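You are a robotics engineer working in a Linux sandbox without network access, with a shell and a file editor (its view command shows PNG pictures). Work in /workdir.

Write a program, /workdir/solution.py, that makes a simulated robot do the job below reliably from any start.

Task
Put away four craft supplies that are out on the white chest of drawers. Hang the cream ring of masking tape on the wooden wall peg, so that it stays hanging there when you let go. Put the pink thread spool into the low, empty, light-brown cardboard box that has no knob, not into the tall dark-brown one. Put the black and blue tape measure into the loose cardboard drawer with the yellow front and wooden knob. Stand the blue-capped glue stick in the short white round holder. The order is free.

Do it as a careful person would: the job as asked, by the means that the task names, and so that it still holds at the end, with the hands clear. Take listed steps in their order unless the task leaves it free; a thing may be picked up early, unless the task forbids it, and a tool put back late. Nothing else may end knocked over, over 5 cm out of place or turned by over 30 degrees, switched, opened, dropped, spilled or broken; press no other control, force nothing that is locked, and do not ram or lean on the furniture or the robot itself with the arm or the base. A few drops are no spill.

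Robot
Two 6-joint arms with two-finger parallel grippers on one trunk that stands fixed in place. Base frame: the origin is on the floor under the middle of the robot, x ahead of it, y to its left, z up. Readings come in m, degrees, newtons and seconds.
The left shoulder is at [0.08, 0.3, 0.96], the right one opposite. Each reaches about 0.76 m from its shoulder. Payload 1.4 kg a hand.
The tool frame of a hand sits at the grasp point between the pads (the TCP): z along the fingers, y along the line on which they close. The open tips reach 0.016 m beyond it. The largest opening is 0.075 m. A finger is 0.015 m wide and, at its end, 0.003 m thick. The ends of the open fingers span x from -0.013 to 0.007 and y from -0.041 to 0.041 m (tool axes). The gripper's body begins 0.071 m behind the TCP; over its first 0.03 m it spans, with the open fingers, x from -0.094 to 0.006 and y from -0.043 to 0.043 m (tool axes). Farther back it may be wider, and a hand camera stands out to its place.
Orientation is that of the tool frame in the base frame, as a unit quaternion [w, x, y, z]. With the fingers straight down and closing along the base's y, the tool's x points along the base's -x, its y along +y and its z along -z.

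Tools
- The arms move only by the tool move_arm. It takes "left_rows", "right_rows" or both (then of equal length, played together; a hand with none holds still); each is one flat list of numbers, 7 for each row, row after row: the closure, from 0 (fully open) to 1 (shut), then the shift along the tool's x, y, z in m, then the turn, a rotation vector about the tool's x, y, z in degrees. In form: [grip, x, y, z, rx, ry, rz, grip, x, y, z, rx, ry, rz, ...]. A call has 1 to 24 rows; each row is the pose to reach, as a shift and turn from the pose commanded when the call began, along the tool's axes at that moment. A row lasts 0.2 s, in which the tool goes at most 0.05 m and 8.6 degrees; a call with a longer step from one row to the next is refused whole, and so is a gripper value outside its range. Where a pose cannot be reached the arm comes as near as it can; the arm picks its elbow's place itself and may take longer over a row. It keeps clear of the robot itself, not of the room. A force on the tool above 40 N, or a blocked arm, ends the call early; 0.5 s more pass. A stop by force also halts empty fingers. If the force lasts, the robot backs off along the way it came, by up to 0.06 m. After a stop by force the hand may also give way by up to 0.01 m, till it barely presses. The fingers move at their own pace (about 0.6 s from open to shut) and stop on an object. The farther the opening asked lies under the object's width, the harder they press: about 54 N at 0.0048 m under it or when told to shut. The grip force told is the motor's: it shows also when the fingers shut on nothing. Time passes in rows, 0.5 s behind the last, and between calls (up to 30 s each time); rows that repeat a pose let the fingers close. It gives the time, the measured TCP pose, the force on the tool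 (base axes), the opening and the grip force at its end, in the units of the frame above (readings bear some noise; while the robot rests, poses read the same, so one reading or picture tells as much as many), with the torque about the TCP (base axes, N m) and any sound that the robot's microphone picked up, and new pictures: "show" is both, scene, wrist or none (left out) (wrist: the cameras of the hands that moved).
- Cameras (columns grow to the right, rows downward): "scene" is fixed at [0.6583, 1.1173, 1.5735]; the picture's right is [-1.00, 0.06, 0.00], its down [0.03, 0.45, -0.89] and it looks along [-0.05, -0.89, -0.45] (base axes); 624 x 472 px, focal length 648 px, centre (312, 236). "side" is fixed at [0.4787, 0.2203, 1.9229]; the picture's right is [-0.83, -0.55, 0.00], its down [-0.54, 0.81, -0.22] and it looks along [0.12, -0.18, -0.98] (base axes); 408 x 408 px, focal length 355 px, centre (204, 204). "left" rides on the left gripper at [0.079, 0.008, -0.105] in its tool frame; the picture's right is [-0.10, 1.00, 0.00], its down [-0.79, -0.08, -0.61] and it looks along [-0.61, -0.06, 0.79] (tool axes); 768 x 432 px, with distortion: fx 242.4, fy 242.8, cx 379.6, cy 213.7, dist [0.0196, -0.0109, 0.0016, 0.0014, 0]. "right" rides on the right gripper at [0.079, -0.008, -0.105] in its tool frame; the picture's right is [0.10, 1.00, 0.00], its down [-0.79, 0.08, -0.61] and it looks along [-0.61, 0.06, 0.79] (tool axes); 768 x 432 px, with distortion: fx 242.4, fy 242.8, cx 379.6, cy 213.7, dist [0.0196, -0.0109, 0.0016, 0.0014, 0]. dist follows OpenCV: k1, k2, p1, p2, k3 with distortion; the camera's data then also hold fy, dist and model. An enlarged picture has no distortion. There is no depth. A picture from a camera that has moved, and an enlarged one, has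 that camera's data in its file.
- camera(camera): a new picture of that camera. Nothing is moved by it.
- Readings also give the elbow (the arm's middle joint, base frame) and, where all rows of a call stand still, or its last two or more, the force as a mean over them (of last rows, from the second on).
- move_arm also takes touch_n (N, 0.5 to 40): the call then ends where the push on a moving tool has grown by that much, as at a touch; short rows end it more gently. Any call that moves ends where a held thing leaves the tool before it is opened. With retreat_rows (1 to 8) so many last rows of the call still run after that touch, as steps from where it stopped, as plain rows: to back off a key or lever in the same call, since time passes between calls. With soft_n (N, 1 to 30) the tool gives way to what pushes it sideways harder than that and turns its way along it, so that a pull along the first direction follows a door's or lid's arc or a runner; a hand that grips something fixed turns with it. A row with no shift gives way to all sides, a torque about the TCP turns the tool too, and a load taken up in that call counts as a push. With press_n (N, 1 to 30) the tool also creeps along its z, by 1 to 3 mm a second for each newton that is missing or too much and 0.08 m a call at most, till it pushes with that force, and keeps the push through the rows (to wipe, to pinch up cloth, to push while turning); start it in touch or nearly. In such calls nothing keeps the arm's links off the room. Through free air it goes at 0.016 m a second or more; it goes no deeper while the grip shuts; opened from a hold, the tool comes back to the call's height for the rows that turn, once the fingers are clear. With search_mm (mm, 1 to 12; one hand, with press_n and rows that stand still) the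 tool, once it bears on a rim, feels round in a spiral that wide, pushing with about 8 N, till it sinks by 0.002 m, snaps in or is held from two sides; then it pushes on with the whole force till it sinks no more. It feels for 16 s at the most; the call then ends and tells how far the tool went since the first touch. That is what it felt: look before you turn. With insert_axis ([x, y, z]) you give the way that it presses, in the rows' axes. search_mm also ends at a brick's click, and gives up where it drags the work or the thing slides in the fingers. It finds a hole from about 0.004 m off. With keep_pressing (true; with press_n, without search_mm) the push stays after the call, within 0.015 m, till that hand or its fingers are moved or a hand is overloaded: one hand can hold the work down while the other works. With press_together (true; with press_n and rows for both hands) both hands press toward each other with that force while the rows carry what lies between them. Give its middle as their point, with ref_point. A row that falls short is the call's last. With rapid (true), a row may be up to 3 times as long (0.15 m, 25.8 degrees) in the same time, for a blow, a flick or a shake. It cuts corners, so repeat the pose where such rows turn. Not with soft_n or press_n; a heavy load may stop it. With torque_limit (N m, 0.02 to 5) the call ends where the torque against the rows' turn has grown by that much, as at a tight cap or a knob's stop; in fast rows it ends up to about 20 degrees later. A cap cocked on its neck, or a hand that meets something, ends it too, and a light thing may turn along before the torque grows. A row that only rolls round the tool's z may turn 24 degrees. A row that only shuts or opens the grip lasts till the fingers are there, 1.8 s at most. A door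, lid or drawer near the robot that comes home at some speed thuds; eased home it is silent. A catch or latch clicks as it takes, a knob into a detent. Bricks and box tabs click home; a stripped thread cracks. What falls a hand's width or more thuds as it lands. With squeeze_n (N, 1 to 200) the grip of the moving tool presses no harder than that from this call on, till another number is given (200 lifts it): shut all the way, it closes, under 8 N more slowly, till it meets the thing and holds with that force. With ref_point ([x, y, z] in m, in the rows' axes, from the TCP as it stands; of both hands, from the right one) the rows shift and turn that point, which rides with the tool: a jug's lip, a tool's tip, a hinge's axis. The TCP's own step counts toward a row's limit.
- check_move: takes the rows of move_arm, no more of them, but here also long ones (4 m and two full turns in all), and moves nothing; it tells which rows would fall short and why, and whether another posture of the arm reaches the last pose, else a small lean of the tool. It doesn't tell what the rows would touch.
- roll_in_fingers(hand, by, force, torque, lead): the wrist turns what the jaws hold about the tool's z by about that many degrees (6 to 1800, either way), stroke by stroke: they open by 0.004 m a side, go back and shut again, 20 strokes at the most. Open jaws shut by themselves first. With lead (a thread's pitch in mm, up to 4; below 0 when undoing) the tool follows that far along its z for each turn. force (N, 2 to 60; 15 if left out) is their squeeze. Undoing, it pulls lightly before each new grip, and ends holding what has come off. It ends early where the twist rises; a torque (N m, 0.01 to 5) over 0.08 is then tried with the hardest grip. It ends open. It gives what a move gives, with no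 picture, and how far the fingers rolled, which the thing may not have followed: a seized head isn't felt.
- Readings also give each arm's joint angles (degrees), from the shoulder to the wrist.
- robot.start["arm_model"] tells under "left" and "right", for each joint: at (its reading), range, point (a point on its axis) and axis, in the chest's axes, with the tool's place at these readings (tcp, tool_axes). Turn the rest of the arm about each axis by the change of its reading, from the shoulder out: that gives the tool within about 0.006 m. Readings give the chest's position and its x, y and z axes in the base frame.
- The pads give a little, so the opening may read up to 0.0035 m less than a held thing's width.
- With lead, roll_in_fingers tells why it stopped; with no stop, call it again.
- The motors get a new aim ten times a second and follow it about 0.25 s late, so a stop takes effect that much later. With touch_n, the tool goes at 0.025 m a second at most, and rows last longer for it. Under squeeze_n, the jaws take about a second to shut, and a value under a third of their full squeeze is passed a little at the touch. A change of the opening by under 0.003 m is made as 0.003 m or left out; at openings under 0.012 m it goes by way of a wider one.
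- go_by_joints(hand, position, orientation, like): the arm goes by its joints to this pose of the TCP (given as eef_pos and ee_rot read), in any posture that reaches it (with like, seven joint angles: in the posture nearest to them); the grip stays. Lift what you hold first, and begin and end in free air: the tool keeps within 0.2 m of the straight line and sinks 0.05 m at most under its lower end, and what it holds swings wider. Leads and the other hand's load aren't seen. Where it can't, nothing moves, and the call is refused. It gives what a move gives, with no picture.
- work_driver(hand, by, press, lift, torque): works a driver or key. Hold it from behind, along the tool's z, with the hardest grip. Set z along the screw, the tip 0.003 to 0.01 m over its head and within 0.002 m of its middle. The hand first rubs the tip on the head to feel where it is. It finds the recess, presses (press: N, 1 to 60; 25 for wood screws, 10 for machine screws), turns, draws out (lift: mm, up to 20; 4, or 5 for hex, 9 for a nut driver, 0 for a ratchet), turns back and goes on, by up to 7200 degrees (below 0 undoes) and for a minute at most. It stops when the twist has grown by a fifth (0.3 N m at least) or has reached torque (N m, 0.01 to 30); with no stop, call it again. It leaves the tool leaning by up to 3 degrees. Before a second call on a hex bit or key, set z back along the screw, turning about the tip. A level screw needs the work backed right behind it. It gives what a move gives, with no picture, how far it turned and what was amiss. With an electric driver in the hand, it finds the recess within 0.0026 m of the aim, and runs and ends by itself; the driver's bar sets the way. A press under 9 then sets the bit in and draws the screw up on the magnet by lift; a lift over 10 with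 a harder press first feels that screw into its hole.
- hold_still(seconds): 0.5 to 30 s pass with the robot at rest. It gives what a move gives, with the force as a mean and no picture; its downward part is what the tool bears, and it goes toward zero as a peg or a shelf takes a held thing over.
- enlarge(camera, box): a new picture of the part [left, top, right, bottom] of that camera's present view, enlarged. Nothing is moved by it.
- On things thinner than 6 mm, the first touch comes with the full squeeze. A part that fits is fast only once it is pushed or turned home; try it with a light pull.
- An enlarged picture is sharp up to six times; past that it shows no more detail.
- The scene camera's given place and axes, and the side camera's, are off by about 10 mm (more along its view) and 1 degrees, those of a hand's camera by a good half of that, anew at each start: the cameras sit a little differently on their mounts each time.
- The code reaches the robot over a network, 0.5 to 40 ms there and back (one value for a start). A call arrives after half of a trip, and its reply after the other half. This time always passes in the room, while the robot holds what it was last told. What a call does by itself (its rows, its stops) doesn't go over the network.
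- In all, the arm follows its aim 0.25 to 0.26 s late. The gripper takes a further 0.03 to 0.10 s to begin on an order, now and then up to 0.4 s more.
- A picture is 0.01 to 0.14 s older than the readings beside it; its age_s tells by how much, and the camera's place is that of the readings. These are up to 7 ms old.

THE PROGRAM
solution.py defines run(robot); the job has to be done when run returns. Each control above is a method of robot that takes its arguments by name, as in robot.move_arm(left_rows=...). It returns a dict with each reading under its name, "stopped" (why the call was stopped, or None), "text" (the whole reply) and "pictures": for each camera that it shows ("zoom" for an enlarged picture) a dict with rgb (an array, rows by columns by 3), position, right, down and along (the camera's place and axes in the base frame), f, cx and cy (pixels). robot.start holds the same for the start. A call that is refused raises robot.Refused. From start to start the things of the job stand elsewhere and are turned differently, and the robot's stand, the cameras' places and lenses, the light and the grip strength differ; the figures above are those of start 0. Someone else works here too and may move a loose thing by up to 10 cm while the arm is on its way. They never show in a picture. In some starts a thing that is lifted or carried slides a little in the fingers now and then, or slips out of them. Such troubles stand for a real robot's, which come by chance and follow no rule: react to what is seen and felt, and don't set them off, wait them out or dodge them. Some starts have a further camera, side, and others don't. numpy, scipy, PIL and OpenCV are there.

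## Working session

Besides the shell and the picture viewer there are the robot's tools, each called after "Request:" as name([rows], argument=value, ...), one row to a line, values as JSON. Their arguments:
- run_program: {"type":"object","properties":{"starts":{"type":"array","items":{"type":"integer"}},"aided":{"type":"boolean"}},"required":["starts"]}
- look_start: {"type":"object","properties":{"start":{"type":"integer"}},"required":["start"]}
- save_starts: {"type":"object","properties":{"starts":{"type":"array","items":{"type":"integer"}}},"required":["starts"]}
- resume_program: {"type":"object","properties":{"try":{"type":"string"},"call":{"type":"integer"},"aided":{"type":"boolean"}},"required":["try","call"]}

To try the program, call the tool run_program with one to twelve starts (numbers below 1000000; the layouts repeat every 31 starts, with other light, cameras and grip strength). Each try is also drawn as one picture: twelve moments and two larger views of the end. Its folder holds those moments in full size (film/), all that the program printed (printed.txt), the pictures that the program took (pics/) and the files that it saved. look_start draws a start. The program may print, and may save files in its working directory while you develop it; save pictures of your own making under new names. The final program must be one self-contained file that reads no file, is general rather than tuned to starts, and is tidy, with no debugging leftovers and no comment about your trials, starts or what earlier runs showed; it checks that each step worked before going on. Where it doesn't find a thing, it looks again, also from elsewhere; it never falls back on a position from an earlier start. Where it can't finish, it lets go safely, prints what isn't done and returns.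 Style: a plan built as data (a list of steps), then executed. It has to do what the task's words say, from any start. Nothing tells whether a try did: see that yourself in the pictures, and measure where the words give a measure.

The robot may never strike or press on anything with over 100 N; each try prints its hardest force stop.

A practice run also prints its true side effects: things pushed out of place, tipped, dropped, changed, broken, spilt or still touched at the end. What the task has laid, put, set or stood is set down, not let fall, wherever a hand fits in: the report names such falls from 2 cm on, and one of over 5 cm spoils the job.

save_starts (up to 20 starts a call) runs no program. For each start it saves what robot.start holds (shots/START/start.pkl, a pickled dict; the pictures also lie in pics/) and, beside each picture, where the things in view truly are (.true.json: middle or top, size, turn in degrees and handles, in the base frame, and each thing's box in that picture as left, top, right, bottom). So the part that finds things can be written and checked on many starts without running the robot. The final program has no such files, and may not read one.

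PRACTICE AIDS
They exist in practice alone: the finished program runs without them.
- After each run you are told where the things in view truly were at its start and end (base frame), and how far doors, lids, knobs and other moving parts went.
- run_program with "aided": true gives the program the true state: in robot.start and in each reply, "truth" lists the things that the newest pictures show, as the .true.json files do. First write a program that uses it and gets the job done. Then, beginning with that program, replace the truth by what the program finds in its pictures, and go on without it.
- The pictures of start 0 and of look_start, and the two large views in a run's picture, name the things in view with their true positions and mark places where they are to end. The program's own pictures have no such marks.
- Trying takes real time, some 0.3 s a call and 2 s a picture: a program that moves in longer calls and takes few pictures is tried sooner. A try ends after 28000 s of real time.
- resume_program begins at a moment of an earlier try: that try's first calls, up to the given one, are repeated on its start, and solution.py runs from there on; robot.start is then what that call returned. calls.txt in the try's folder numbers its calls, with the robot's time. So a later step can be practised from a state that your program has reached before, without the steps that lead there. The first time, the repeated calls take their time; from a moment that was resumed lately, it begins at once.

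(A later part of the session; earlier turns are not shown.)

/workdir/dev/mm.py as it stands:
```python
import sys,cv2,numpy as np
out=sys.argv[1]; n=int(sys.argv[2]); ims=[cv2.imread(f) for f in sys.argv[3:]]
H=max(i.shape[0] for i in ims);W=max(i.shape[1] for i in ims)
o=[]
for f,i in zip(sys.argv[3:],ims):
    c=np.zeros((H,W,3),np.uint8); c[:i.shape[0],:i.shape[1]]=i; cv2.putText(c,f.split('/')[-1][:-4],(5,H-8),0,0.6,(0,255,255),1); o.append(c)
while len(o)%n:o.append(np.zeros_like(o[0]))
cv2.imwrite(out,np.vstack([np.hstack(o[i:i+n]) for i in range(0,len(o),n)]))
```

```bash
cd /workdir && grep -v "^\[ *[0-9]*\]    off" runs/013_start218/dev.txt | cut -c1-230 | sed -n 1,170p
```

```text
[  0]   #1 l t2.0 7 rows to [  29.8   -0.7 -130.1] [ 0.  0. -0.] F [ 0.2 -0.5 -1.9] w75.0 g0 
[  0]   #2 l t4.1 8 rows to [ -5.4  -0.  -59. ] [ -0.3 -30.5  -0.1] F [0.5 0.5 1.1] w75.0 g0 
[  0]   #3 r t6.0 7 rows to [  30.    -0.5 -130. ] [ 0. -0. -0.] F [ 0.7 -0.4 -2.7] w75.0 g0 
[  0]   #4 r t8.1 8 rows to [ 86.3  -0.1 -59.6] [ -0.2 -30.8   0.8] F [0.5 2.2 2.6] w75.0 g0 
[  0]   #5 l t9.9 6 rows to [ -28.  -101.2  -16.6] [ 7.4 -0.3 13.7] F [-2.   3.2 -5.3] w75.0 g0 
[  0]   #7 l t15.2 24 rows to [-124.1 -102.2 -116.6] [-23.6 -14.6 134.9] F [ 0.9  2.9 -4.8] w75.0 g0 
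[  0]   #8 l t15.9 1 rows to [0. 0. 0.] [0. 0. 0.] F [-0.7  1.8 -3.8] w75.0 g0 
[  0]   #10 l t21.2 24 rows to [  -4.5 -277.8   37.3] [  20.1   25.1 -136.7] F [ 2.9 -1.7  3. ] w75.0 g0 
[  0]   #11 l t22.4 3 rows to [9.2 2.7 4. ] [ 0.1  0.8 -9. ] F [ 1.5 -1.2  2.5] w75.0 g0 
[  0]   #12 r t24.1 6 rows to [-28.  101.2 -16.3] [ -7.8   0.1 -13.5] F [-1.4 -1.1 -2.9] w75.0 g0 
[  0]   #14 r t29.4 24 rows to [-126.1  102.6 -116.9] [  24.   -14.3 -134.9] F [-0.1 -2.1 -3.9] w75.0 g0 
[  0]   #15 r t30.1 1 rows to [0. 0. 0.] [0. 0. 0.] F [ 0.5 -3.1 -4.2] w75.0 g0 
[  0]   #17 r t35.5 24 rows to [ -7.1 279.2  35.8] [-20.4  25.3 136.8] F [0.6 1.5 1.2] w75.0 g0 
[  0]   #18 r t36.6 3 rows to [ 9.4 -2.6  4. ] [-0.1  0.9  9. ] F [0.9 1.4 2.7] w75.0 g0 
[  6]    put glue [ 129.  -253.3   48.8] tilt 0 ()
[  6]    put peg [435.2  75.8 268.9] tilt 0 ()
[  6]    put ring [211.4 -69.   12.5] tilt 0 ()
[  6]    put tumbler [373.  -79.1  65. ] tilt 0 ()
[ 26]    put drawer [  63.5 -170.9   27.5] tilt 0 ()
[ 26]    put box [ 302.9 -433.3   25. ] tilt 0 ()
[ 26]    put holder [ 111.5 -389.2   47.5] tilt 0 ()
[ 26]    put spool [ 265.2 -337.4   20. ] tilt 0 ()
[ 40]    put stamp [ 212.7 -499.6   40. ] tilt 0 ()
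[ 40]    put tall box [ 402.6 -329.    54. ] tilt 0 ()
[ 40]    put measure [ 89.7 -51.8  33.2] tilt 0 ()
[ 45] BEARINGS missing set() [array([ 89.3,  97.6, 113.6], dtype=float32), array([ 93.9,  96.4, 109.8], dtype=float32)] spool[ 266.2 -337.7    0.1] glue[ 128.9 -252.8   -0.4] measure[ 89.6 -52.6   0.3] ring[212.3 -69.    0.3] tumb
[ 61] PLAN measure drawer left 0.8 [ 8.   0.  42.5] pitch -10 gap 18 lean 0 [ 0.1 -0.   0.   0. ]
[ 66] PLAN measure drawer right 2.5 [-6.6  0.  48. ] pitch -44 gap 11 lean 0 [ -1.7   1.3   0.  124.3]
[ 67] ROUTE left room 30
[ 67]   #19 l t69.1 10 rows to [-56.6 -72.3 165.4] [-12.4  20.  -35.5] F [-4.3  1.7 -1.8] w75.0 g0 
[ 67] LOOK #20 mea 0.8/0.31 rin 0.8/0.42 tal 0.3/0.32 dra 0.4/0.27
[ 67]   #21 l t71.2 3 rows to [0. 0. 0.] [0. 0. 0.] F [-0.4  1.4  0.7] w68.0 g0 
[ 67]   #22 l t72.9 6 rows to [ 8.9  1.4 38.4] [-0.4 -0.3  0.1] F [0.5 1.5 1.8] w68.0 g0 
[ 67]   #23 l t74.2 4 rows to [2.1 1.1 3.6] [-0.6 -0.   0. ] F [0.8 0.4 0.9] w68.0 g0 
[ 68] LOOK #24 mea 0.8/0.35 rin 0.6/0.38 dra 0.4/0.31
[ 68]   #25 l t77.1 9 rows to [ 6.6 -0.6 36. ] [ 0.1  0.2 -0.5] F [-1.3  0.4  2.1] w68.0 g0 
[ 68] LOOK #26 mea 0.7/0.34 rin 0.5/0.36 dra 0.3/0.35
[ 68]   #27 l t80.7 6 rows to [0. 0. 0.] [0. 0. 0.] F [-1.7 -0.2  1.6] w31.8 g32 
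[ 68]    put measure [ 6.3  0.  11.8] tilt 170 ('left',)
[ 68]   #28 l t82.8 8 rows to [-14.2   0.5 -73.8] [0.  0.1 0.5] F [-0.4  0.2 -4.5] w31.8 g33 
[ 68]   #29 l t84.2 4 rows to [ -4.3  -2.  -15.4] [ 1.8 -1.6 -0.1] F [ 0.4  0.4 -4.7] w31.8 g33 
[ 69] LOOK #30 *mea 0.7/0.32(1 0 -0|1/0) rin 0.6/0.42 tum 0.3/0.44 dra 0.4/0.33
[ 70] REPLAN measure drawer 1.0 lean 0 [0.  0.4 0.  5.6]
[ 70] ROUTE left room 24
[ 70]   #31 l t87.9 8 rows to [ 98.6 -76.3 -25.4] [ 3.8 -1.5 21.8] F [-2.7  2.2 -4.2] w31.8 g34 
[ 71] LOOK #32 spo 0.7/0.37 glu 0.9/0.39 *mea 0.7/0.28(1 -1 1|2/2) rin 0.5/0.34 hol 0.7/0.53 dra 0.6/0.49 box 0.6/0.51
[ 71]   #33 l t89.9 4 rows to [ 2.7 -0.9 16.4] [-0.4  1.8  0.3] F [-1.9  0.1 -3.4] w31.8 g33 
[ 71]   #34 l t91.2 4 rows to [2.1 1.2 2.8] [-0.1  0.7  0.1] F [-1.4  0.7 -2.2] w31.8 g34 
[ 71] LOOK #35 spo 0.6/0.33 glu 0.9/0.38 *mea 0.7/0.29(0 0 1|1/1) rin 0.5/0.35 hol 0.6/0.53 dra 0.6/0.51 box 0.7/0.49
[ 71]   #36 l t93.5 5 rows to [ 3.7 -0.  27.3] [ 0.2  0.9 -0.7] F [-1.   0.4 -1.5] w31.8 g33 
[ 72] LOOK #37 spo 0.5/0.33 glu 0.9/0.42 *mea 0.7/0.35(-0 -0 1|1/1) rin 0.4/0.39 hol 0.5/0.49 dra 0.6/0.47 box 0.6/0.47
[ 72]   #38 l t95.7 5 rows to [ 2.8 -0.6 25.1] [-0.   0.7 -0.2] F [ 0.3 -0.3 -1.2] w31.8 g33 
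[ 72]   #39 l t97.0 4 rows to [1.2 1.5 0.4] [0.1 0.  0.1] F [ 1.2 -0.8 -1.1] w31.8 g33 
[ 72]   #40 l t98.3 4 rows to [-1.   0.1 -2. ] [ 0.1 -0.4  0.1] F [ 4.5 -3.3 -2.1] w31.8 g33 
[ 73] LOOK #41 spo 0.4/0.35 glu 0.8/0.38 *mea 0.7/0.35(-0 -1 2|0/1) rin 0.3/0.45 hol 0.3/0.41 dra 0.5/0.49 box 0.6/0.49
[ 73]   #42 l t100.6 6 rows to [ 3.  -1.5 15. ] [0.  0.1 0.3] F [ 0.8  0.5 -1. ] w31.8 g33 
[ 73]   #43 l t101.9 4 rows to [ 1.  -0.4  5.3] [-0.5  0.4  0.3] F [-3.1  2.2 -0.7] w31.8 g33 
[ 73]   #44 l t103.3 4 rows to [ 1.2 -0.2  2.3] [-0.3  0.4  0.1] F [-4.2  2.6  0.7] w31.8 g33 
[ 73]    put measure [  54.9 -172.5   38.8] tilt 0 ()
[ 73]   #45 l t104.6 3 rows to [0. 0. 0.] [0. 0. 0.] F [-4.1  2.2  0. ] w43.8 g0 
[ 73]   #46 l t106.7 8 rows to [-11.5   1.9 -77.9] [ 0.1 -0.1 -0. ] F [ 0.2  0.6 -1.4] w43.8 g0 
[ 74] LOOK #47 spo 0.6/0.37 glu 0.9/0.40 mea 0.8/0.36(-0 -0 4|2/1) rin 0.5/0.29 hol 0.6/0.50 dra 0.7/0.43 box 0.7/0.49
[ 80] PLAN glue holder left 3.4 [ 0.  0. 87.] pitch -45 gap 10 lean 0 [  1.8  -3.    1.5 249. ]
[ 85] PLAN glue holder right 2.5 [ 0.   0.  80.8] pitch -25 gap 13 lean 0 [  0.9  -0.2   0.  297.1]
[ 85] ROUTE left room 30
[ 85]   #48 l t121.5 10 rows to [  31.1  213.4 -114.3] [  6.7 -22.   13.4] F [1.9 0.3 1.3] w43.8 g0 
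[ 85] ROUTE right room 30
[ 85]   #49 r t124.9 14 rows to [-98. 325. 138.] [-16.5   2.7 -29.2] F [-7.4 -8.4 -6.5] w75.0 g0 
[ 86] LOOK #50 spo 0.7/0.32 glu 0.9/0.29 mea 0.6/0.26 rin 0.8/0.51 tum 0.8/0.44 tal 0.6/0.32 dra 0.6/0.42 box 0.7/0.47
[ 86]   #51 r t127.1 3 rows to [0. 0. 0.] [0. 0. 0.] F [-4.5 -4.  -3. ] w51.0 g0 
[ 86]   #52 r t128.4 4 rows to [2.1 3.5 4.7] [-0.1  0.1 -0.3] F [ 0.9 -0.1  1.6] w51.0 g0 
[ 86]   #53 r t130.1 6 rows to [15.1 -0.3 37.3] [ 0.1  0.5 -0.3] F [ 1.5 -0.1  1.1] w51.0 g0 
[ 86]   #54 r t131.4 4 rows to [ 0.3 -1.5 -2.1] [ 0.  -0.  -0.2] F [1.4 2.3 1.6] w51.0 g0 
[ 86]   #55 r t132.8 4 rows to [-0.1 -1.2 -2. ] [-0.  -0.1  0.1] F [4.2 2.7 1.4] w51.0 g0 
[ 87] LOOK #56 spo 0.8/0.32 glu 0.9/0.25 mea 0.5/0.27 rin 0.6/0.51 tum 0.8/0.48 tal 0.5/0.38 dra 0.6/0.42 box 0.4/0.54
[ 87]   #57 r t135.7 8 rows to [10.7 -1.4 31.7] [-0.2 -0.4 -0.3] F [-0.8  0.7  1.3] w51.0 g0 
[ 87]   #58 r t137.0 4 rows to [ 1.5 -1.1  5.7] [-0.1  0.1 -0. ] F [-0.3  0.7  2. ] w51.0 g0 
[ 87]   #59 r t138.3 4 rows to [2.9 0.5 2.8] [-0.1  0.6 -0. ] F [-0.3  0.5  2. ] w51.0 g0 
[ 88] LOOK #60 spo 0.8/0.38 glu 0.9/0.29 mea 0.5/0.26 rin 0.4/0.46 tum 0.4/0.40 tal 0.5/0.43 dra 0.5/0.42
[ 88]   #61 r t142.2 6 rows to [0. 0. 0.] [0. 0. 0.] F [-3.4 -3.   0.4] w23.9 g21 
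[ 88]    put glue [10.1  0.  31.3] tilt 154 ('right',)
[ 88]   #62 r t144.3 8 rows to [-27.   -0.7 -73.7] [ 0.6 -0.4  1. ] F [-2.7 -3.5 -4. ] w23.9 g21 
[ 88]   #63 r t145.7 4 rows to [ -6.5   0.7 -11.6] [ 0.1 -1.5  0.3] F [5.6 5.2 2.8] w23.9 g21 
[ 89] LOOK #64 spo 0.7/0.33 *glu 0.9/0.27(0 -0 -2|1/0) mea 0.6/0.27 rin 0.8/0.55 tum 0.3/0.32 tal 0.6/0.32 dra 0.6/0.44 box 0.7/0.47
[ 90] REPLAN glue holder 2.1 lean 0 [  6.3   4.6   0.  261.3]
[ 91] ROUTE right room 30
[ 91]   #65 r t151.3 10 rows to [  54.9 -105.9  -78.8] [-0.6 -1.1 -0.7] F [4.2 2.4 1.6] w23.9 g20 
[ 92] LOOK #66 spo 0.6/0.27 *glu 0.9/0.31(1 -1 -2|2/2) mea 0.5/0.25 rin 0.8/0.52 hol 0.6/0.30 tal 0.6/0.36 dra 0.6/0.45 box 0.8/0.43 sta 0.6/0.27
[ 92]   #67 r t153.9 5 rows to [ 8.  -1.9 16.8] [ 0.2  2.3 -0.3] F [-1.1 -0.8  0.9] w23.9 g20 
[ 92]   #68 r t155.2 4 rows to [ 1.7 -1.4  9. ] [0.2 1.2 0. ] F [-3.6 -1.3 -2.3] w23.9 g20 
[ 92]   #69 r t156.5 4 rows to [-3.5  0.2 -3.4] [ 0.2 -0.8 -0. ] F [-3.6 -1.9 -3.8] w23.9 g21 
[ 93] LOOK #70 spo 0.7/0.27 *glu 0.9/0.31(0 -1 -1|1/0) mea 0.5/0.25 rin 0.8/0.53 hol 0.7/0.33 tal 0.5/0.38 dra 0.6/0.44 box 0.8/0.44 sta 0.8/0.26
[ 93]   #71 r t159.2 6 rows to [13.5  1.  42.4] [-0.   0.5  0.1] F [-1.4 -1.5 -0.5] w23.9 g21 
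[ 93]   #72 r t160.5 4 rows to [3.6 2.  3.6] [-0.1  0.7  0.1] F [0.7 0.4 1.6] w23.9 g21 
[ 94] LOOK #73 spo 0.5/0.29 *glu 0.8/0.34(-0 -1 -1|1/1) mea 0.4/0.24 rin 0.8/0.52 hol 0.7/0.31 tal 0.4/0.38 dra 0.6/0.45 box 0.7/0.45 sta 0.8/0.25
[ 94]   #74 r t163.1 6 rows to [13.6  2.1 39.5] [-0.   0.6  0. ] F [ 0.  -0.3  1. ] w23.9 g21 
[ 94]   #75 r t164.4 4 rows to [1.3 1.6 1.6] [-0.2 -0.  -0. ] F [ 1.3 -0.9  1.1] w23.9 g21 
[ 95] LOOK #76 *glu 0.5/0.33(-1 -2 1|1/1) mea 0.4/0.20 rin 0.8/0.51 hol 0.7/0.29 dra 0.5/0.44 box 0.6/0.48 sta 0.8/0.23
[ 95]   #77 r t166.9 6 rows to [ 7.4 -0.3 16.2] [-0.   0.2  0. ] F [-2.2 -1.8  0.6] w23.9 g20 
[ 95]    put glue [ 118.8 -383.9   52.9] tilt 1 ()
[ 95]   #78 r t168.2 3 rows to [0. 0. 0.] [0. 0. 0.] F [-3.3 -1.6  0.6] w35.9 g0 
[ 95]   #79 r t170.7 10 rows to [ -41.1   -1.5 -112.8] [-0.   0.3  0. ] F [-3.  -0.6 -2.5] w35.9 g0 
[ 96] LOOK #80 spo 0.7/0.31 glu 0.7/0.16(-0 -2 3|1/0) mea 0.5/0.25 rin 0.9/0.51 tum 0.4/0.47 hol 0.7/0.20 tal 0.4/0.36 dra 0.6/0.45 box 0.8/0.43 sta 0.8/0.26
[ 96]    put glue [ 138.2 -366.9   61.5] tilt 37 ()
[115] PLAN glue holder right 7.1 [ 0.  0. 87.] pitch -22 gap 4 lean 0 [ 1.5  0.8  0.  51.1]
[121] PLAN glue holder right 9.4 [ 0.   0.  85.7] pitch -20 gap 4 lean 2 [  3.1   1.9   0.9 552.7]
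[121] ROUTE right room 30
[121]   #81 r t199.0 9 rows to [ 2.1 -0.  28.9] [ -3.4 -34.5  -8. ] F [2.7 2.2 1.2] w35.9 g0 
[122] LOOK #82 spo 0.5/0.24 glu 0.5/0.16(19 13 10|36/0) mea 0.4/0.23 rin 0.8/0.52 tum 0.7/0.47 hol 0.5/0.26 tal 0.4/0.44 dra 0.5/0.45 box 0.4/0.56 peg 0.8/0.42
[122]   #83 r t201.8 3 rows to [0. 0. 0.] [0. 0. 0.] F [3.2 2.2 1.2] w31.9 g0 
[122]   #84 r t203.3 5 rows to [29.3  0.6 19.2] [-0.  -0.6 -0.1] F [-1.6  0.2  0.9] w31.9 g0 
[122]   #85 r t204.6 4 rows to [5.9 0.7 2.7] [-0.2  0.7  0.3] F [-0.5  0.8  2.2] w31.9 g0 
[123] LOOK #86 spo 0.4/0.33 mea 0.4/0.18 rin 0.4/0.50 tum 0.4/0.40 hol 0.5/0.29 tal 0.3/0.56 dra 0.5/0.43 box 0.5/0.52 peg 0.7/0.44
[123]   #87 r t207.7 9 rows to [33.6  2.4 20.7] [0.1 0.3 0.3] F [0.  0.2 2. ] w31.9 g0 
[125] LOOK #88 spo 0.4/0.33 mea 0.3/0.15 rin 0.4/0.41 hol 0.4/0.19 dra 0.5/0.45 box 0.5/0.39 sta 0.4/0.18 peg 0.7/0.42
[125]   #89 r t211.3 6 rows to [0. 0. 0.] [0. 0. 0.] F [-0.3  1.   3.3] w24.1 g22 
[125]    put glue [10.7 -0.1 39.5] tilt 159 ('right',)
[125]   #90 r t213.4 8 rows to [-63.3  -3.2 -39.1] [-0.1  0.1 -0.1] F [ 0.4  0.2 -3. ] w24.1 g22 
[125]   #91 r t214.7 4 rows to [-13.6  -1.3  -6.4] [ 0.3 -2.  -0.7] F [ 0.3  0.9 -1.6] w24.1 g22 
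[126] LOOK #92 spo 0.4/0.32 *glu 0.8/0.32(17 14 7|39/2) mea 0.4/0.23 rin 0.8/0.54 tum 0.4/0.03 hol 0.5/0.15 tal 0.4/0.44 dra 0.5/0.46 box 0.4/0.57
[127] REPLAN glue holder 2.4 lean 0 [ -1.8  -1.7   0.  133.3]
[128] ROUTE right room 29
[128]   #93 r t221.0 12 rows to [-33.6  -0.9 -32.6] [ 4.9 39.1  9.5] F [-6.5 -2.5 -4.1] w24.0 g22 
[129] LOOK #94 spo 0.6/0.33 *glu 0.8/0.36(20 10 -8|2/37) mea 0.5/0.25 rin 0.9/0.52 hol 0.7/0.10 tal 0.5/0.33 dra 0.6/0.46 box 0.8/0.41 sta 0.8/0.25
[129]   #95 r t224.1 5 rows to [ 8.9 -1.8 25. ] [0.4 2.4 1.3] F [-4.3 -1.8 -3.7] w24.0 g22 
[131] LOOK #96 spo 0.6/0.30 *glu 0.8/0.33(19 9 -9|1/40) mea 0.5/0.27 rin 0.8/0.53 hol 0.8/0.15 tal 0.4/0.34 dra 0.6/0.45 box 0.8/0.45 sta 0.8/0.27
[131]   #97 r t227.3 6 rows to [13.7 -0.2 45.4] [ 0.1 -0.1 -0. ] F [4.7 2.5 2.7] w24.0 g22 
[131]   #98 r t228.6 4 rows to [-1.2 -0.3 -5.8] [ 0.2 -1.3 -0. ] F [6.7 4.4 2.6] w24.0 g22 
[132] LOOK #99 spo 0.6/0.24 *glu 0.8/0.32(18 9 -8|1/40) mea 0.5/0.24 rin 0.8/0.51 !hol 0.7/0.05(-8 -5 1|1/0) dra 0.6/0.47 box 0.8/0.45 sta 0.8/0.26
[132] SETBACK the holder does not show
[132]   #100 r t232.0 7 rows to [-17.2  -0.7 -60.5] [-0.3 -0.1 -0.2] F [-4.5 -1.7 -4. ] w24.0 g21 
[134] LOOK #101 spo 0.6/0.29 *glu 0.8/0.36(20 10 -8|1/38) mea 0.5/0.25 rin 0.9/0.51 !hol 0.8/0.03(-8 -5 1|1/0) tal 0.4/0.32 dra 0.6/0.45 box 0.8/0.45 sta 0.8/0.27
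[134] ROUTE right room 30
[134]   #102 r t238.2 21 rows to [ -18.3  -19.5 -236.1] [  34.5   -9.9 -103.4] F [ 0.5 -0.8 -3.5] w24.0 g21 
[135]    put holder [ 120.4 -382.5   47.5] tilt 0 ()
[136] LOOK #103 spo 0.5/0.22 *glu 0.8/0.29(3 18 -15|59/87) mea 0.3/0.18 tum 0.8/0.38 hol 0.9/0.30 !tal 0.7/0.00 box 0.9/0.38 sta 0.7/0.31 peg 1.0/0.46
[137] LOOK #104 spo 0.5/0.26 *glu 0.8/0.29(3 18 -14|59/87) mea 0.3/0.15 tum 0.9/0.37 hol 0.9/0.30 !tal 0.7/0.00 box 0.9/0.40 sta 0.7/0.32 peg 1.0/0.46
[138] REPLAN glue holder 3.5 lean 0 [ -2.7  -2.7   0.  122.1]
[138] ROUTE right room 23
[138]   #105 r t247.4 21 rows to [-93.8  95.3 200.9] [-33.4  10.4 103.2] F [-4.5 -1.8 -4.1] w24.0 g22 
[140] LOOK #106 spo 0.6/0.21 *glu 0.8/0.31(18 10 -8|2/38) mea 0.5/0.27 rin 0.9/0.53 hol 0.7/0.13 tal 0.5/0.34 dra 0.6/0.42 box 0.8/0.43 sta 0.8/0.26
[140]   #107 r t250.3 5 rows to [10.4  1.9 21.6] [-0.9  1.   1.5] F [4.4 2.9 1.2] w24.0 g22 
[140]   #108 r t251.7 4 rows to [-0.3  0.6 -7. ] [-0.1 -0.7  0.2] F [-0.5  0.7 -1.8] w24.0 g22 
[141] LOOK #109 spo 0.7/0.28 *glu 0.9/0.33(18 10 -8|1/40) mea 0.5/0.25 rin 0.8/0.52 hol 0.7/0.18 tal 0.4/0.31 dra 0.6/0.44 box 0.8/0.45 sta 0.8/0.28
[141]   #110 r t254.7 6 rows to [13.1  1.  41.4] [-0.1 -0.9  0.2] F [3.9 2.1 1.6] w24.0 g22 
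[141]   #111 r t256.0 4 rows to [ 0.2 -1.5  2.1] [ 0.2  0.  -0.3] F [3.2 2.6 1.7] w24.0 g22 
[142]    put holder [ 123.8 -381.5   47.5] tilt 0 ()
[143] LOOK #112 spo 0.4/0.33 *glu 0.7/0.31(18 10 -8|0/39) mea 0.5/0.25 rin 0.8/0.53 hol 0.7/0.25 dra 0.6/0.45 box 0.8/0.45 sta 0.8/0.26
[143]   #113 r t259.1 6 rows to [ 8.8 -0.6 42.2] [ 1.9 -0.1  4.2] F [-0.1  0.   1.6] w24.0 g22 
[143]   #114 r t260.4 4 rows to [ 2.3 -0.1  3.8] [0.3 0.9 0.4] F [-0.5  0.   2.1] w24.0 g21 
[144] LOOK #115 *glu 0.9/0.31(19 8 -8|0/38) mea 0.4/0.24 rin 0.8/0.55 !hol 0.6/0.01(-33 -9 1|0/0) dra 0.6/0.46 box 0.7/0.46 sta 0.8/0.25
[144] SETBACK the holder does not show
[144]   #116 r t264.1 9 rows to [-27.8  -0.8 -96.1] [-1.5  0.7 -4.6] F [-5.6 -2.9 -4.5] w24.0 g22 
[146] LOOK #117 !spo 0.5/0.01 *glu 0.9/0.35(18 9 -8|1/39) mea 0.5/0.27 rin 0.9/0.54 !hol 0.7/0.02(-33 -9 1|0/0) tal 0.4/0.31 dra 0.6/0.44 box 0.8/0.46 sta 0.8/0.28
[146] ROUTE right room 27
[146]   #118 r t269.2 15 rows to [  43.8   -1.5 -240.3] [ 27.2 -28.6 -63.8] F [2.  0.3 2. ] w23.9 g22 
[147]    put holder [ 159.8 -366.5   47.5] tilt 0 ()
[148] LOOK #119 spo 0.5/0.20 *glu 0.8/0.39(10 21 -3|52/60) mea 0.5/0.13 rin 0.9/0.53 hol 0.8/0.36 tal 0.6/0.07 dra 0.7/0.39 peg 1.0/0.34
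[149] LOOK #120 spo 0.5/0.24 *glu 0.9/0.40(9 21 -3|52/60) mea 0.6/0.14 rin 0.9/0.53 hol 0.8/0.36 !tal 0.6/0.07 dra 0.7/0.40 peg 1.0/0.36
[150] REPLAN glue holder 4.0 lean 5 [  0.6  -2.    0.4 424.2]
[150] ROUTE right room 18
[150]   #121 r t276.5 14 rows to [ 12.7  85.9 237.6] [-24.9  20.8  60.6] F [-5.7 -2.  -5.1] w23.9 g22 
[151] LOOK #122 spo 0.4/0.20 *glu 0.8/0.36(17 11 -6|6/32) mea 0.5/0.26 rin 0.9/0.53 hol 0.7/0.12 tal 0.6/0.30 dra 0.6/0.41 box 0.8/0.48
[151]   #123 r t279.5 5 rows to [ 8.7  0.5 20.4] [-0.7  0.5  0.8] F [4.3 2.4 2.1] w23.9 g22 
[151]   #124 r t280.8 4 rows to [-1.3  0.5 -6.8] [-0.1 -1.1  0.2] F [4.4 3.3 2.2] w23.9 g21 
[152] LOOK #125 spo 0.3/0.16 *glu 0.8/0.36(17 11 -6|5/33) mea 0.5/0.26 rin 0.9/0.50 hol 0.7/0.19 tal 0.6/0.29 dra 0.6/0.43 box 0.8/0.47
[152]   #126 r t283.8 6 rows to [13.   0.9 42.1] [ 0.3 -0.3 -0.1] F [5.3 3.  1.4] w23.9 g21 
[152]   #127 r t285.1 4 rows to [-0.3  0.4  2.5] [ 0.2  0.1 -0. ] F [-0.8 -1.3 -0.9] w23.9 g21 
[154]    put holder [ 165.7 -364.    47.5] tilt 0 ()
[154] LOOK #128 *glu 0.7/0.32(17 11 -5|5/33) mea 0.5/0.24 rin 0.8/0.53 hol 0.7/0.24 tal 0.4/0.35 dra 0.6/0.47 box 0.8/0.45 sta 0.5/0.31
```

View /workdir/runs/013_start218/film.png

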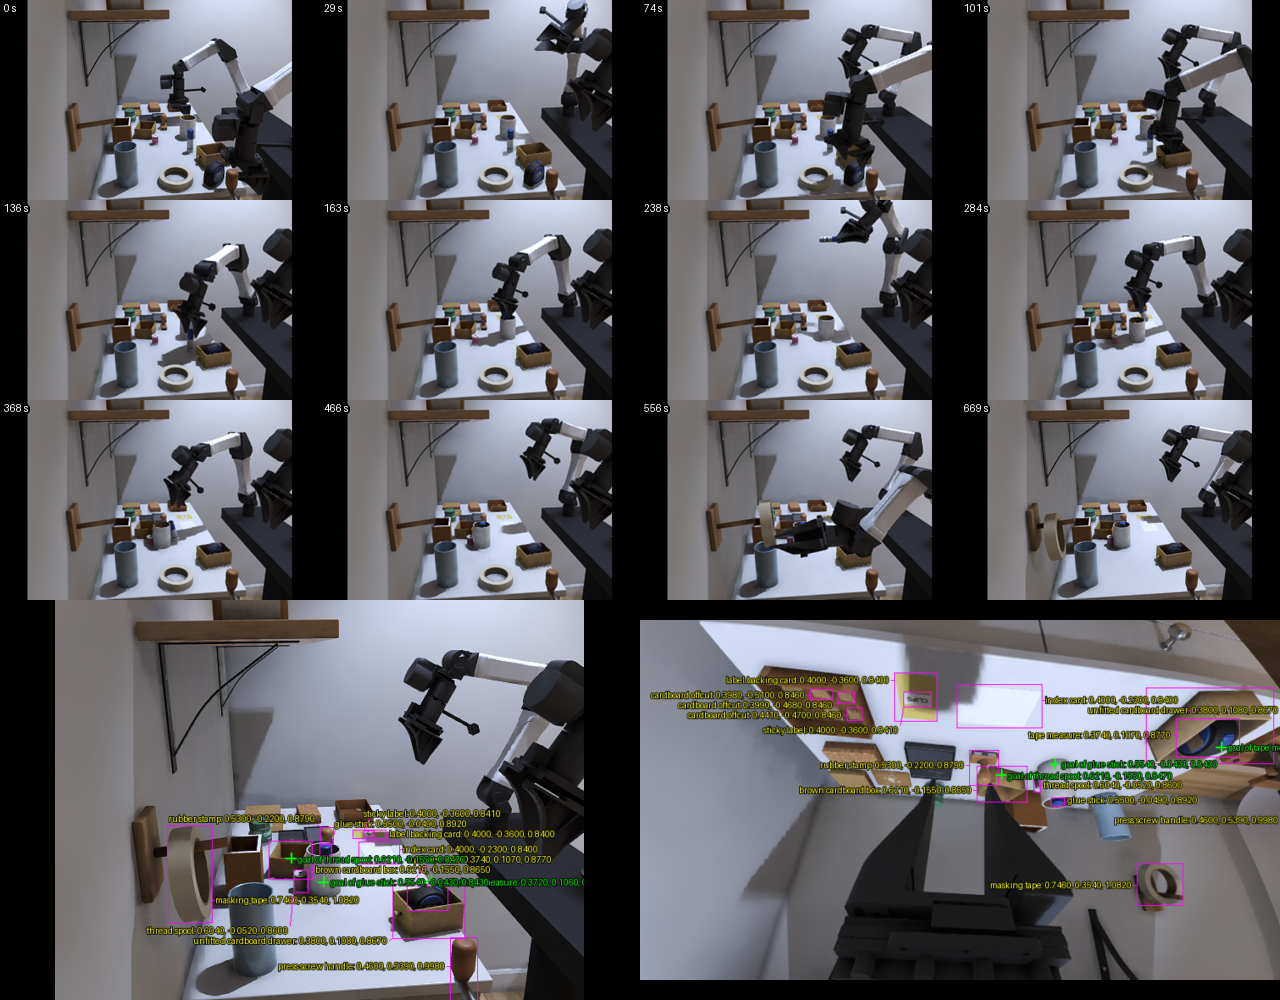

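```bash
cd /workdir && python dev/mm.py view/a.png 2 runs/013_start218/look_0{76,80,82,88,92,96}.jpg; grep -v "^\[ *[0-9]*\]    off" runs/013_start225/dev.txt | cut -c1-230 | awk '/PLAN ring/{f=1} f' | head -90
```

```text
[122] PLAN ring peg left 1.2 [ 0. 47. 24.] pitch -44 gap 18 lean 1 [35.7]
[123] PLAN ring peg right 855.9
[123] ROUTE right room 30
[123]   #110 r t244.9 14 rows to [ 106.6 -248.7 -227.9] [ -8.2   4.8 -12.7] F [0.5 1.7 1.7] w39.9 g0 
[123] ROUTE left room 30
[123]   #111 l t247.8 12 rows to [-128.9  -96.5  237. ] [-11.2 -11.9 -14.5] F [-2.2  1.6  0.5] w44.1 g0 
[124] LOOK #112 rin 0.8/0.47 tum 0.5/0.46 tal 0.4/0.57
[124]   #113 l t249.8 3 rows to [0. 0. 0.] [0. 0. 0.] F [-4.   2.2 -0.3] w54.7 g0 
[124]   #114 l t251.1 4 rows to [ 0.2 -2.1  5.3] [-0.7 -0.1 -0.2] F [-3.4  1.9 -0.9] w54.7 g0 
[124]   #115 l t252.6 5 rows to [24.1 -0.7 27.1] [ 0.  -0.2 -0.4] F [-0.4  0.5  2.6] w54.7 g0 
[124]   #116 l t253.9 4 rows to [7.4 2.8 0.6] [-0.   0.7  0.5] F [ 2.3 -0.1  0.7] w54.7 g0 
[124]   #117 l t255.2 4 rows to [-2.4 -0.4 -1.7] [ 0.3 -0.1  0.1] F [ 2.  -0.2  0.7] w54.7 g0 
[124] LOOK #118 rin 0.8/0.50
[124]   #119 l t257.9 8 rows to [23.5 -0.2 25.7] [ 0.3 -0.  -0.2] F [ 0.5 -0.9  2.9] w54.7 g0 
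[124]   #120 l t259.2 4 rows to [4.1 1.1 2.7] [-0.2  0.4  0.2] F [-0.5  1.2  0.3] w54.7 g0 
[125] LOOK #121 rin 0.7/0.45
[125]   #122 l t262.9 6 rows to [0. 0. 0.] [0. 0. 0.] F [-0.5  0.5  0.8] w18.2 g26 
[125]    put ring [  4.7 -47.   12.7] tilt 136 ('left',)
[125]   #123 l t265.1 8 rows to [-51.5   0.9 -54. ] [-0.3  0.  -0. ] F [ 0.1 -0.3  0.8] w0.0 g37 stopped in row 7 (left hand): the held thing left the tool; the commanded pose is now the measured one
[125] SETBACK the ring has left the fingers
[125]   #124 l t266.6 5 rows to [-14.5  -0.7 -12.5] [ 0.5 -1.2 -0.7] F [-0.3 -0.9 -1.7] w0.0 g38 
[125]   #125 l t268.1 3 rows to [0. 0. 0.] [0. 0. 0.] F [-1.2  0.2 -1.1] w74.9 g0 
[126]    put ring [203.5 -62.   12.5] tilt 0 ()
[126] LOOK #126 rin 0.8/0.46 tum 0.5/0.40 tal 0.4/0.57
[134] PLAN ring peg left 1.2 [ 0. 47. 24.] pitch -44 gap 16 lean 2 [37.2]
[134] PLAN ring peg right 856.6
[134] ROUTE left room 30
[134]   #127 l t278.9 4 rows to [-5.1  9.4 -4.1] [ 4.3 -0.   3.2] F [ 3.  -1.6 -1. ] w74.9 g0 
[135] LOOK #128 rin 0.7/0.47 tum 0.5/0.41 tal 0.5/0.55
[135]   #129 l t281.9 3 rows to [0. 0. 0.] [0. 0. 0.] F [ 4.3 -1.6  1.7] w50.9 g0 
[135]   #130 l t283.6 6 rows to [27.5  2.2 28.4] [-0.   0.2  0.5] F [ 0.6 -0.9  1.6] w50.9 g0 
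[135]   #131 l t284.9 4 rows to [7.1 1.1 6.4] [-0.4  1.1  0.2] F [-2.8  0.8  0.3] w50.9 g0 
[135]   #132 l t286.3 4 rows to [-1.6 -1.5 -1.1] [ 0.  -0.2  0. ] F [-2.2  1.2 -0.8] w50.9 g0 
[136] LOOK #133 rin 0.8/0.50 tal 0.4/0.55
[136]   #134 l t288.9 8 rows to [23.6 -1.1 26.4] [ 0.1 -0.2  0.1] F [-0.1 -0.4  2.7] w50.9 g0 
[136]   #135 l t290.2 4 rows to [5.2 1.2 1.9] [-0.1  0.2  0.3] F [-1.4 -0.8  0.3] w50.9 g0 
[136] LOOK #136 rin 0.7/0.48 tal 0.3/0.61
[136]   #137 l t293.9 6 rows to [0. 0. 0.] [0. 0. 0.] F [ 0.  -0.9  1.6] w18.2 g27 
[136]    put ring [  4.8 -47.   10.4] tilt 136 ('left',)
[136]   #138 l t296.0 8 rows to [-51.5  -0.7 -56.4] [-0.2  0.2 -0.1] F [-0.3  0.2 -2.4] w18.2 g27 
[136]   #139 l t297.5 5 rows to [-16.4  -3.4  -9.3] [ 0.8 -2.2 -1.1] F [ 1.4  0.6 -2.9] w18.2 g27 
[137] LOOK #140 *rin 0.7/0.41(1 -1 -0|1/1) tal 0.5/0.57
[138] REPLAN ring peg 1.3 lean 2 [37.6]
[138] ROUTE left room 30
[138]   #141 l t301.4 20 rows to [-209.6   59.7    3.5] [ 10.  -62.1 -81.4] F [-2.2  1.1 -0.7] w0.0 g28 stopped in row 7 (left hand): the held thing left the tool; the commanded pose is now the measured one heard: thud, thud
[138] SETBACK the ring has left the fingers
[138]   #142 l t302.9 3 rows to [0. 0. 0.] [0. 0. 0.] F [-1.5  0.2  0.7] w74.5 g0 
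[139] LOOK #143 tum 0.4/0.40 peg 1.0/0.52
[139] ROUTE left room 30
[139]   #144 l t308.8 24 rows to [-142.5  -51.4 -252.1] [ 35.7 -10.3 133.6] F [ 2.8 -2.   2.8] w74.5 g0 
[139]   #145 l t310.3 5 rows to [-10.3   4.8 -43.3] [ 0.5 -4.2 20.4] F [ 0.5  0.7 -3.6] w74.5 g0 
[140] LOOK #146 spo 0.5/0.09 glu 0.6/0.16(20 14 6|35/0) mea 0.8/0.18 tum 0.8/0.25 hol 0.8/0.30 tal 0.7/0.32 dra 0.5/0.35 box 0.8/0.40 sta 0.7/0.41
[140] ROUTE left room 30
[140]   #147 l t314.3 10 rows to [-37.3 -38.6 -24.1] [ -6.9  -2.9 -42.1] F [ 2.1 -0.4  3.2] w74.5 g0 
[141] LOOK #148 spo 0.6/0.21 glu 0.6/0.19(20 14 7|35/0) mea 0.8/0.16 hol 0.7/0.27 tal 0.7/0.40 dra 0.7/0.41 box 0.8/0.40 sta 0.6/0.31
[142] ROUTE left room 30
[142]   #149 l t320.1 17 rows to [ 73.  -71.9   5. ] [  8.2   9.1 -82.1] F [ 0.  -0.5  0.2] w74.5 g0 
[143] LOOK #150 spo 0.4/0.24 glu 0.5/0.16(20 14 7|35/0) tum 0.8/0.36 hol 0.6/0.30 tal 0.6/0.45 box 0.7/0.44 peg 0.9/0.39
[144] ROUTE left room 30
[144]   #151 l t324.0 7 rows to [105.3  77.1  44.1] [-15.9  15.   -9.3] F [ 1.9 -0.2  2.1] w74.5 g0 
[144] ROUTE right room 30
[144]   #152 r t329.4 24 rows to [-190.4  136.5 -131.4] [  13.   -24.6 -130.1] F [-1.  -2.6 -5.4] w39.9 g0 
[145] LOOK #153 spo 0.5/0.20 glu 0.7/0.20(20 14 7|35/0) tum 0.8/0.40 hol 0.9/0.23 tal 0.7/0.18 box 0.9/0.35 sta 0.7/0.34 peg 0.9/0.47
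[147] ROUTE right room 30
[147]   #154 r t334.5 10 rows to [-34.8  38.6 -21.9] [ 7.  -2.3 42.1] F [ 1.9 -2.4 -3.9] w39.9 g0 
[148] LOOK #155 spo 0.5/0.37 glu 0.7/0.46(21 14 6|35/0) mea 0.6/0.18 tum 0.9/0.42 hol 0.8/0.20 tal 0.4/0.33 dra 0.7/0.34 box 0.6/0.41 peg 0.9/0.37
[149] ROUTE right room 30
[149]   #156 r t341.1 17 rows to [71.2 72.8  2.7] [-8.7  8.7 81.8] F [1.3 1.4 2.4] w39.9 g0 
[150] LOOK #157 glu 0.5/0.35(21 14 6|35/0) mea 0.4/0.29 tum 0.8/0.49 hol 0.5/0.27 tal 0.6/0.33 box 0.6/0.35 sta 0.6/0.37 peg 1.0/0.35
[152] ROUTE right room 30
[152]   #158 r t345.3 7 rows to [107.4 -76.5  43.1] [16.1 15.3  9.8] F [0.4 0.2 2.4] w39.9 g0 
[152] ROUTE left room 30
[152]   #159 l t347.0 6 rows to [-32.2 -99.3 -19.4] [ 6.8 -1.2 13.8] F [-1.9  3.  -5.5] w74.5 g0 
[153] LOOK #160 glu 0.5/0.15(21 13 6|35/0) mea 0.6/0.21 tum 0.8/0.41 hol 0.7/0.29 tal 0.4/0.47 dra 0.7/0.39 box 0.7/0.44
[154] ROUTE left room 30
[154]   #161 l t354.6 24 rows to [-124.4 -102.8 -117.2] [-23.5 -15.  134.9] F [ 1.4  2.4 -4.9] w74.5 g0 
[154]   #162 l t355.3 1 rows to [0. 0. 0.] [0. 0. 0.] F [ 0.6  1.8 -3. ] w74.5 g0 
[155] LOOK #163 spo 0.5/0.19 glu 0.6/0.16(21 14 6|35/0) mea 0.8/0.26 tum 0.7/0.29 hol 0.8/0.29 tal 0.7/0.34 dra 0.8/0.24 box 0.9/0.42 sta 0.8/0.34
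[156] ROUTE left room 30
[156]   #164 l t362.9 24 rows to [  -6.7 -277.6   37.2] [  20.    24.7 -137.1] F [ 2.1 -4.1  4.3] w74.5 g0 
[156]   #165 l t364.1 3 rows to [9.3 2.7 4. ] [ 0.1  0.8 -9. ] F [ 1.  -0.9  2.3] w74.5 g0 
[156] ROUTE right room 30
[156]   #166 r t366.0 7 rows to [-33.5 101.2 -18.4] [ -7.1  -1.2 -14.2] F [-0.6 -2.1 -2.6] w39.9 g0 
[157] LOOK #167 glu 0.6/0.25(21 13 6|35/0) mea 0.4/0.31 tum 0.7/0.50 hol 0.7/0.16 tal 0.4/0.34 dra 0.5/0.43 box 0.6/0.34 sta 0.8/0.28
[159] ROUTE right room 30
[159]   #168 r t373.8 24 rows to [-122.9  104.  -118.5] [  24.   -14.8 -134.9] F [ 0.7 -4.3 -6.5] w39.9 g0 
[159]   #169 r t374.5 1 rows to [0. 0. 0.] [0. 0. 0.] F [ 0.4 -2.7 -3.4] w39.9 g0 
[161] LOOK #170 spo 0.5/0.26 glu 0.8/0.19(21 13 6|35/0) mea 0.7/0.21 tum 0.8/0.36 hol 0.9/0.19 tal 0.6/0.24 dra 0.5/0.20 box 0.9/0.39 sta 0.7/0.29 peg 1.0/0.45
[163] ROUTE right room 30
[163]   #171 r t383.9 24 rows to [ -6.4 280.1  36.8] [-20.1  25.  137.3] F [ 2.7 -0.7  3.2] w39.9 g0 
```

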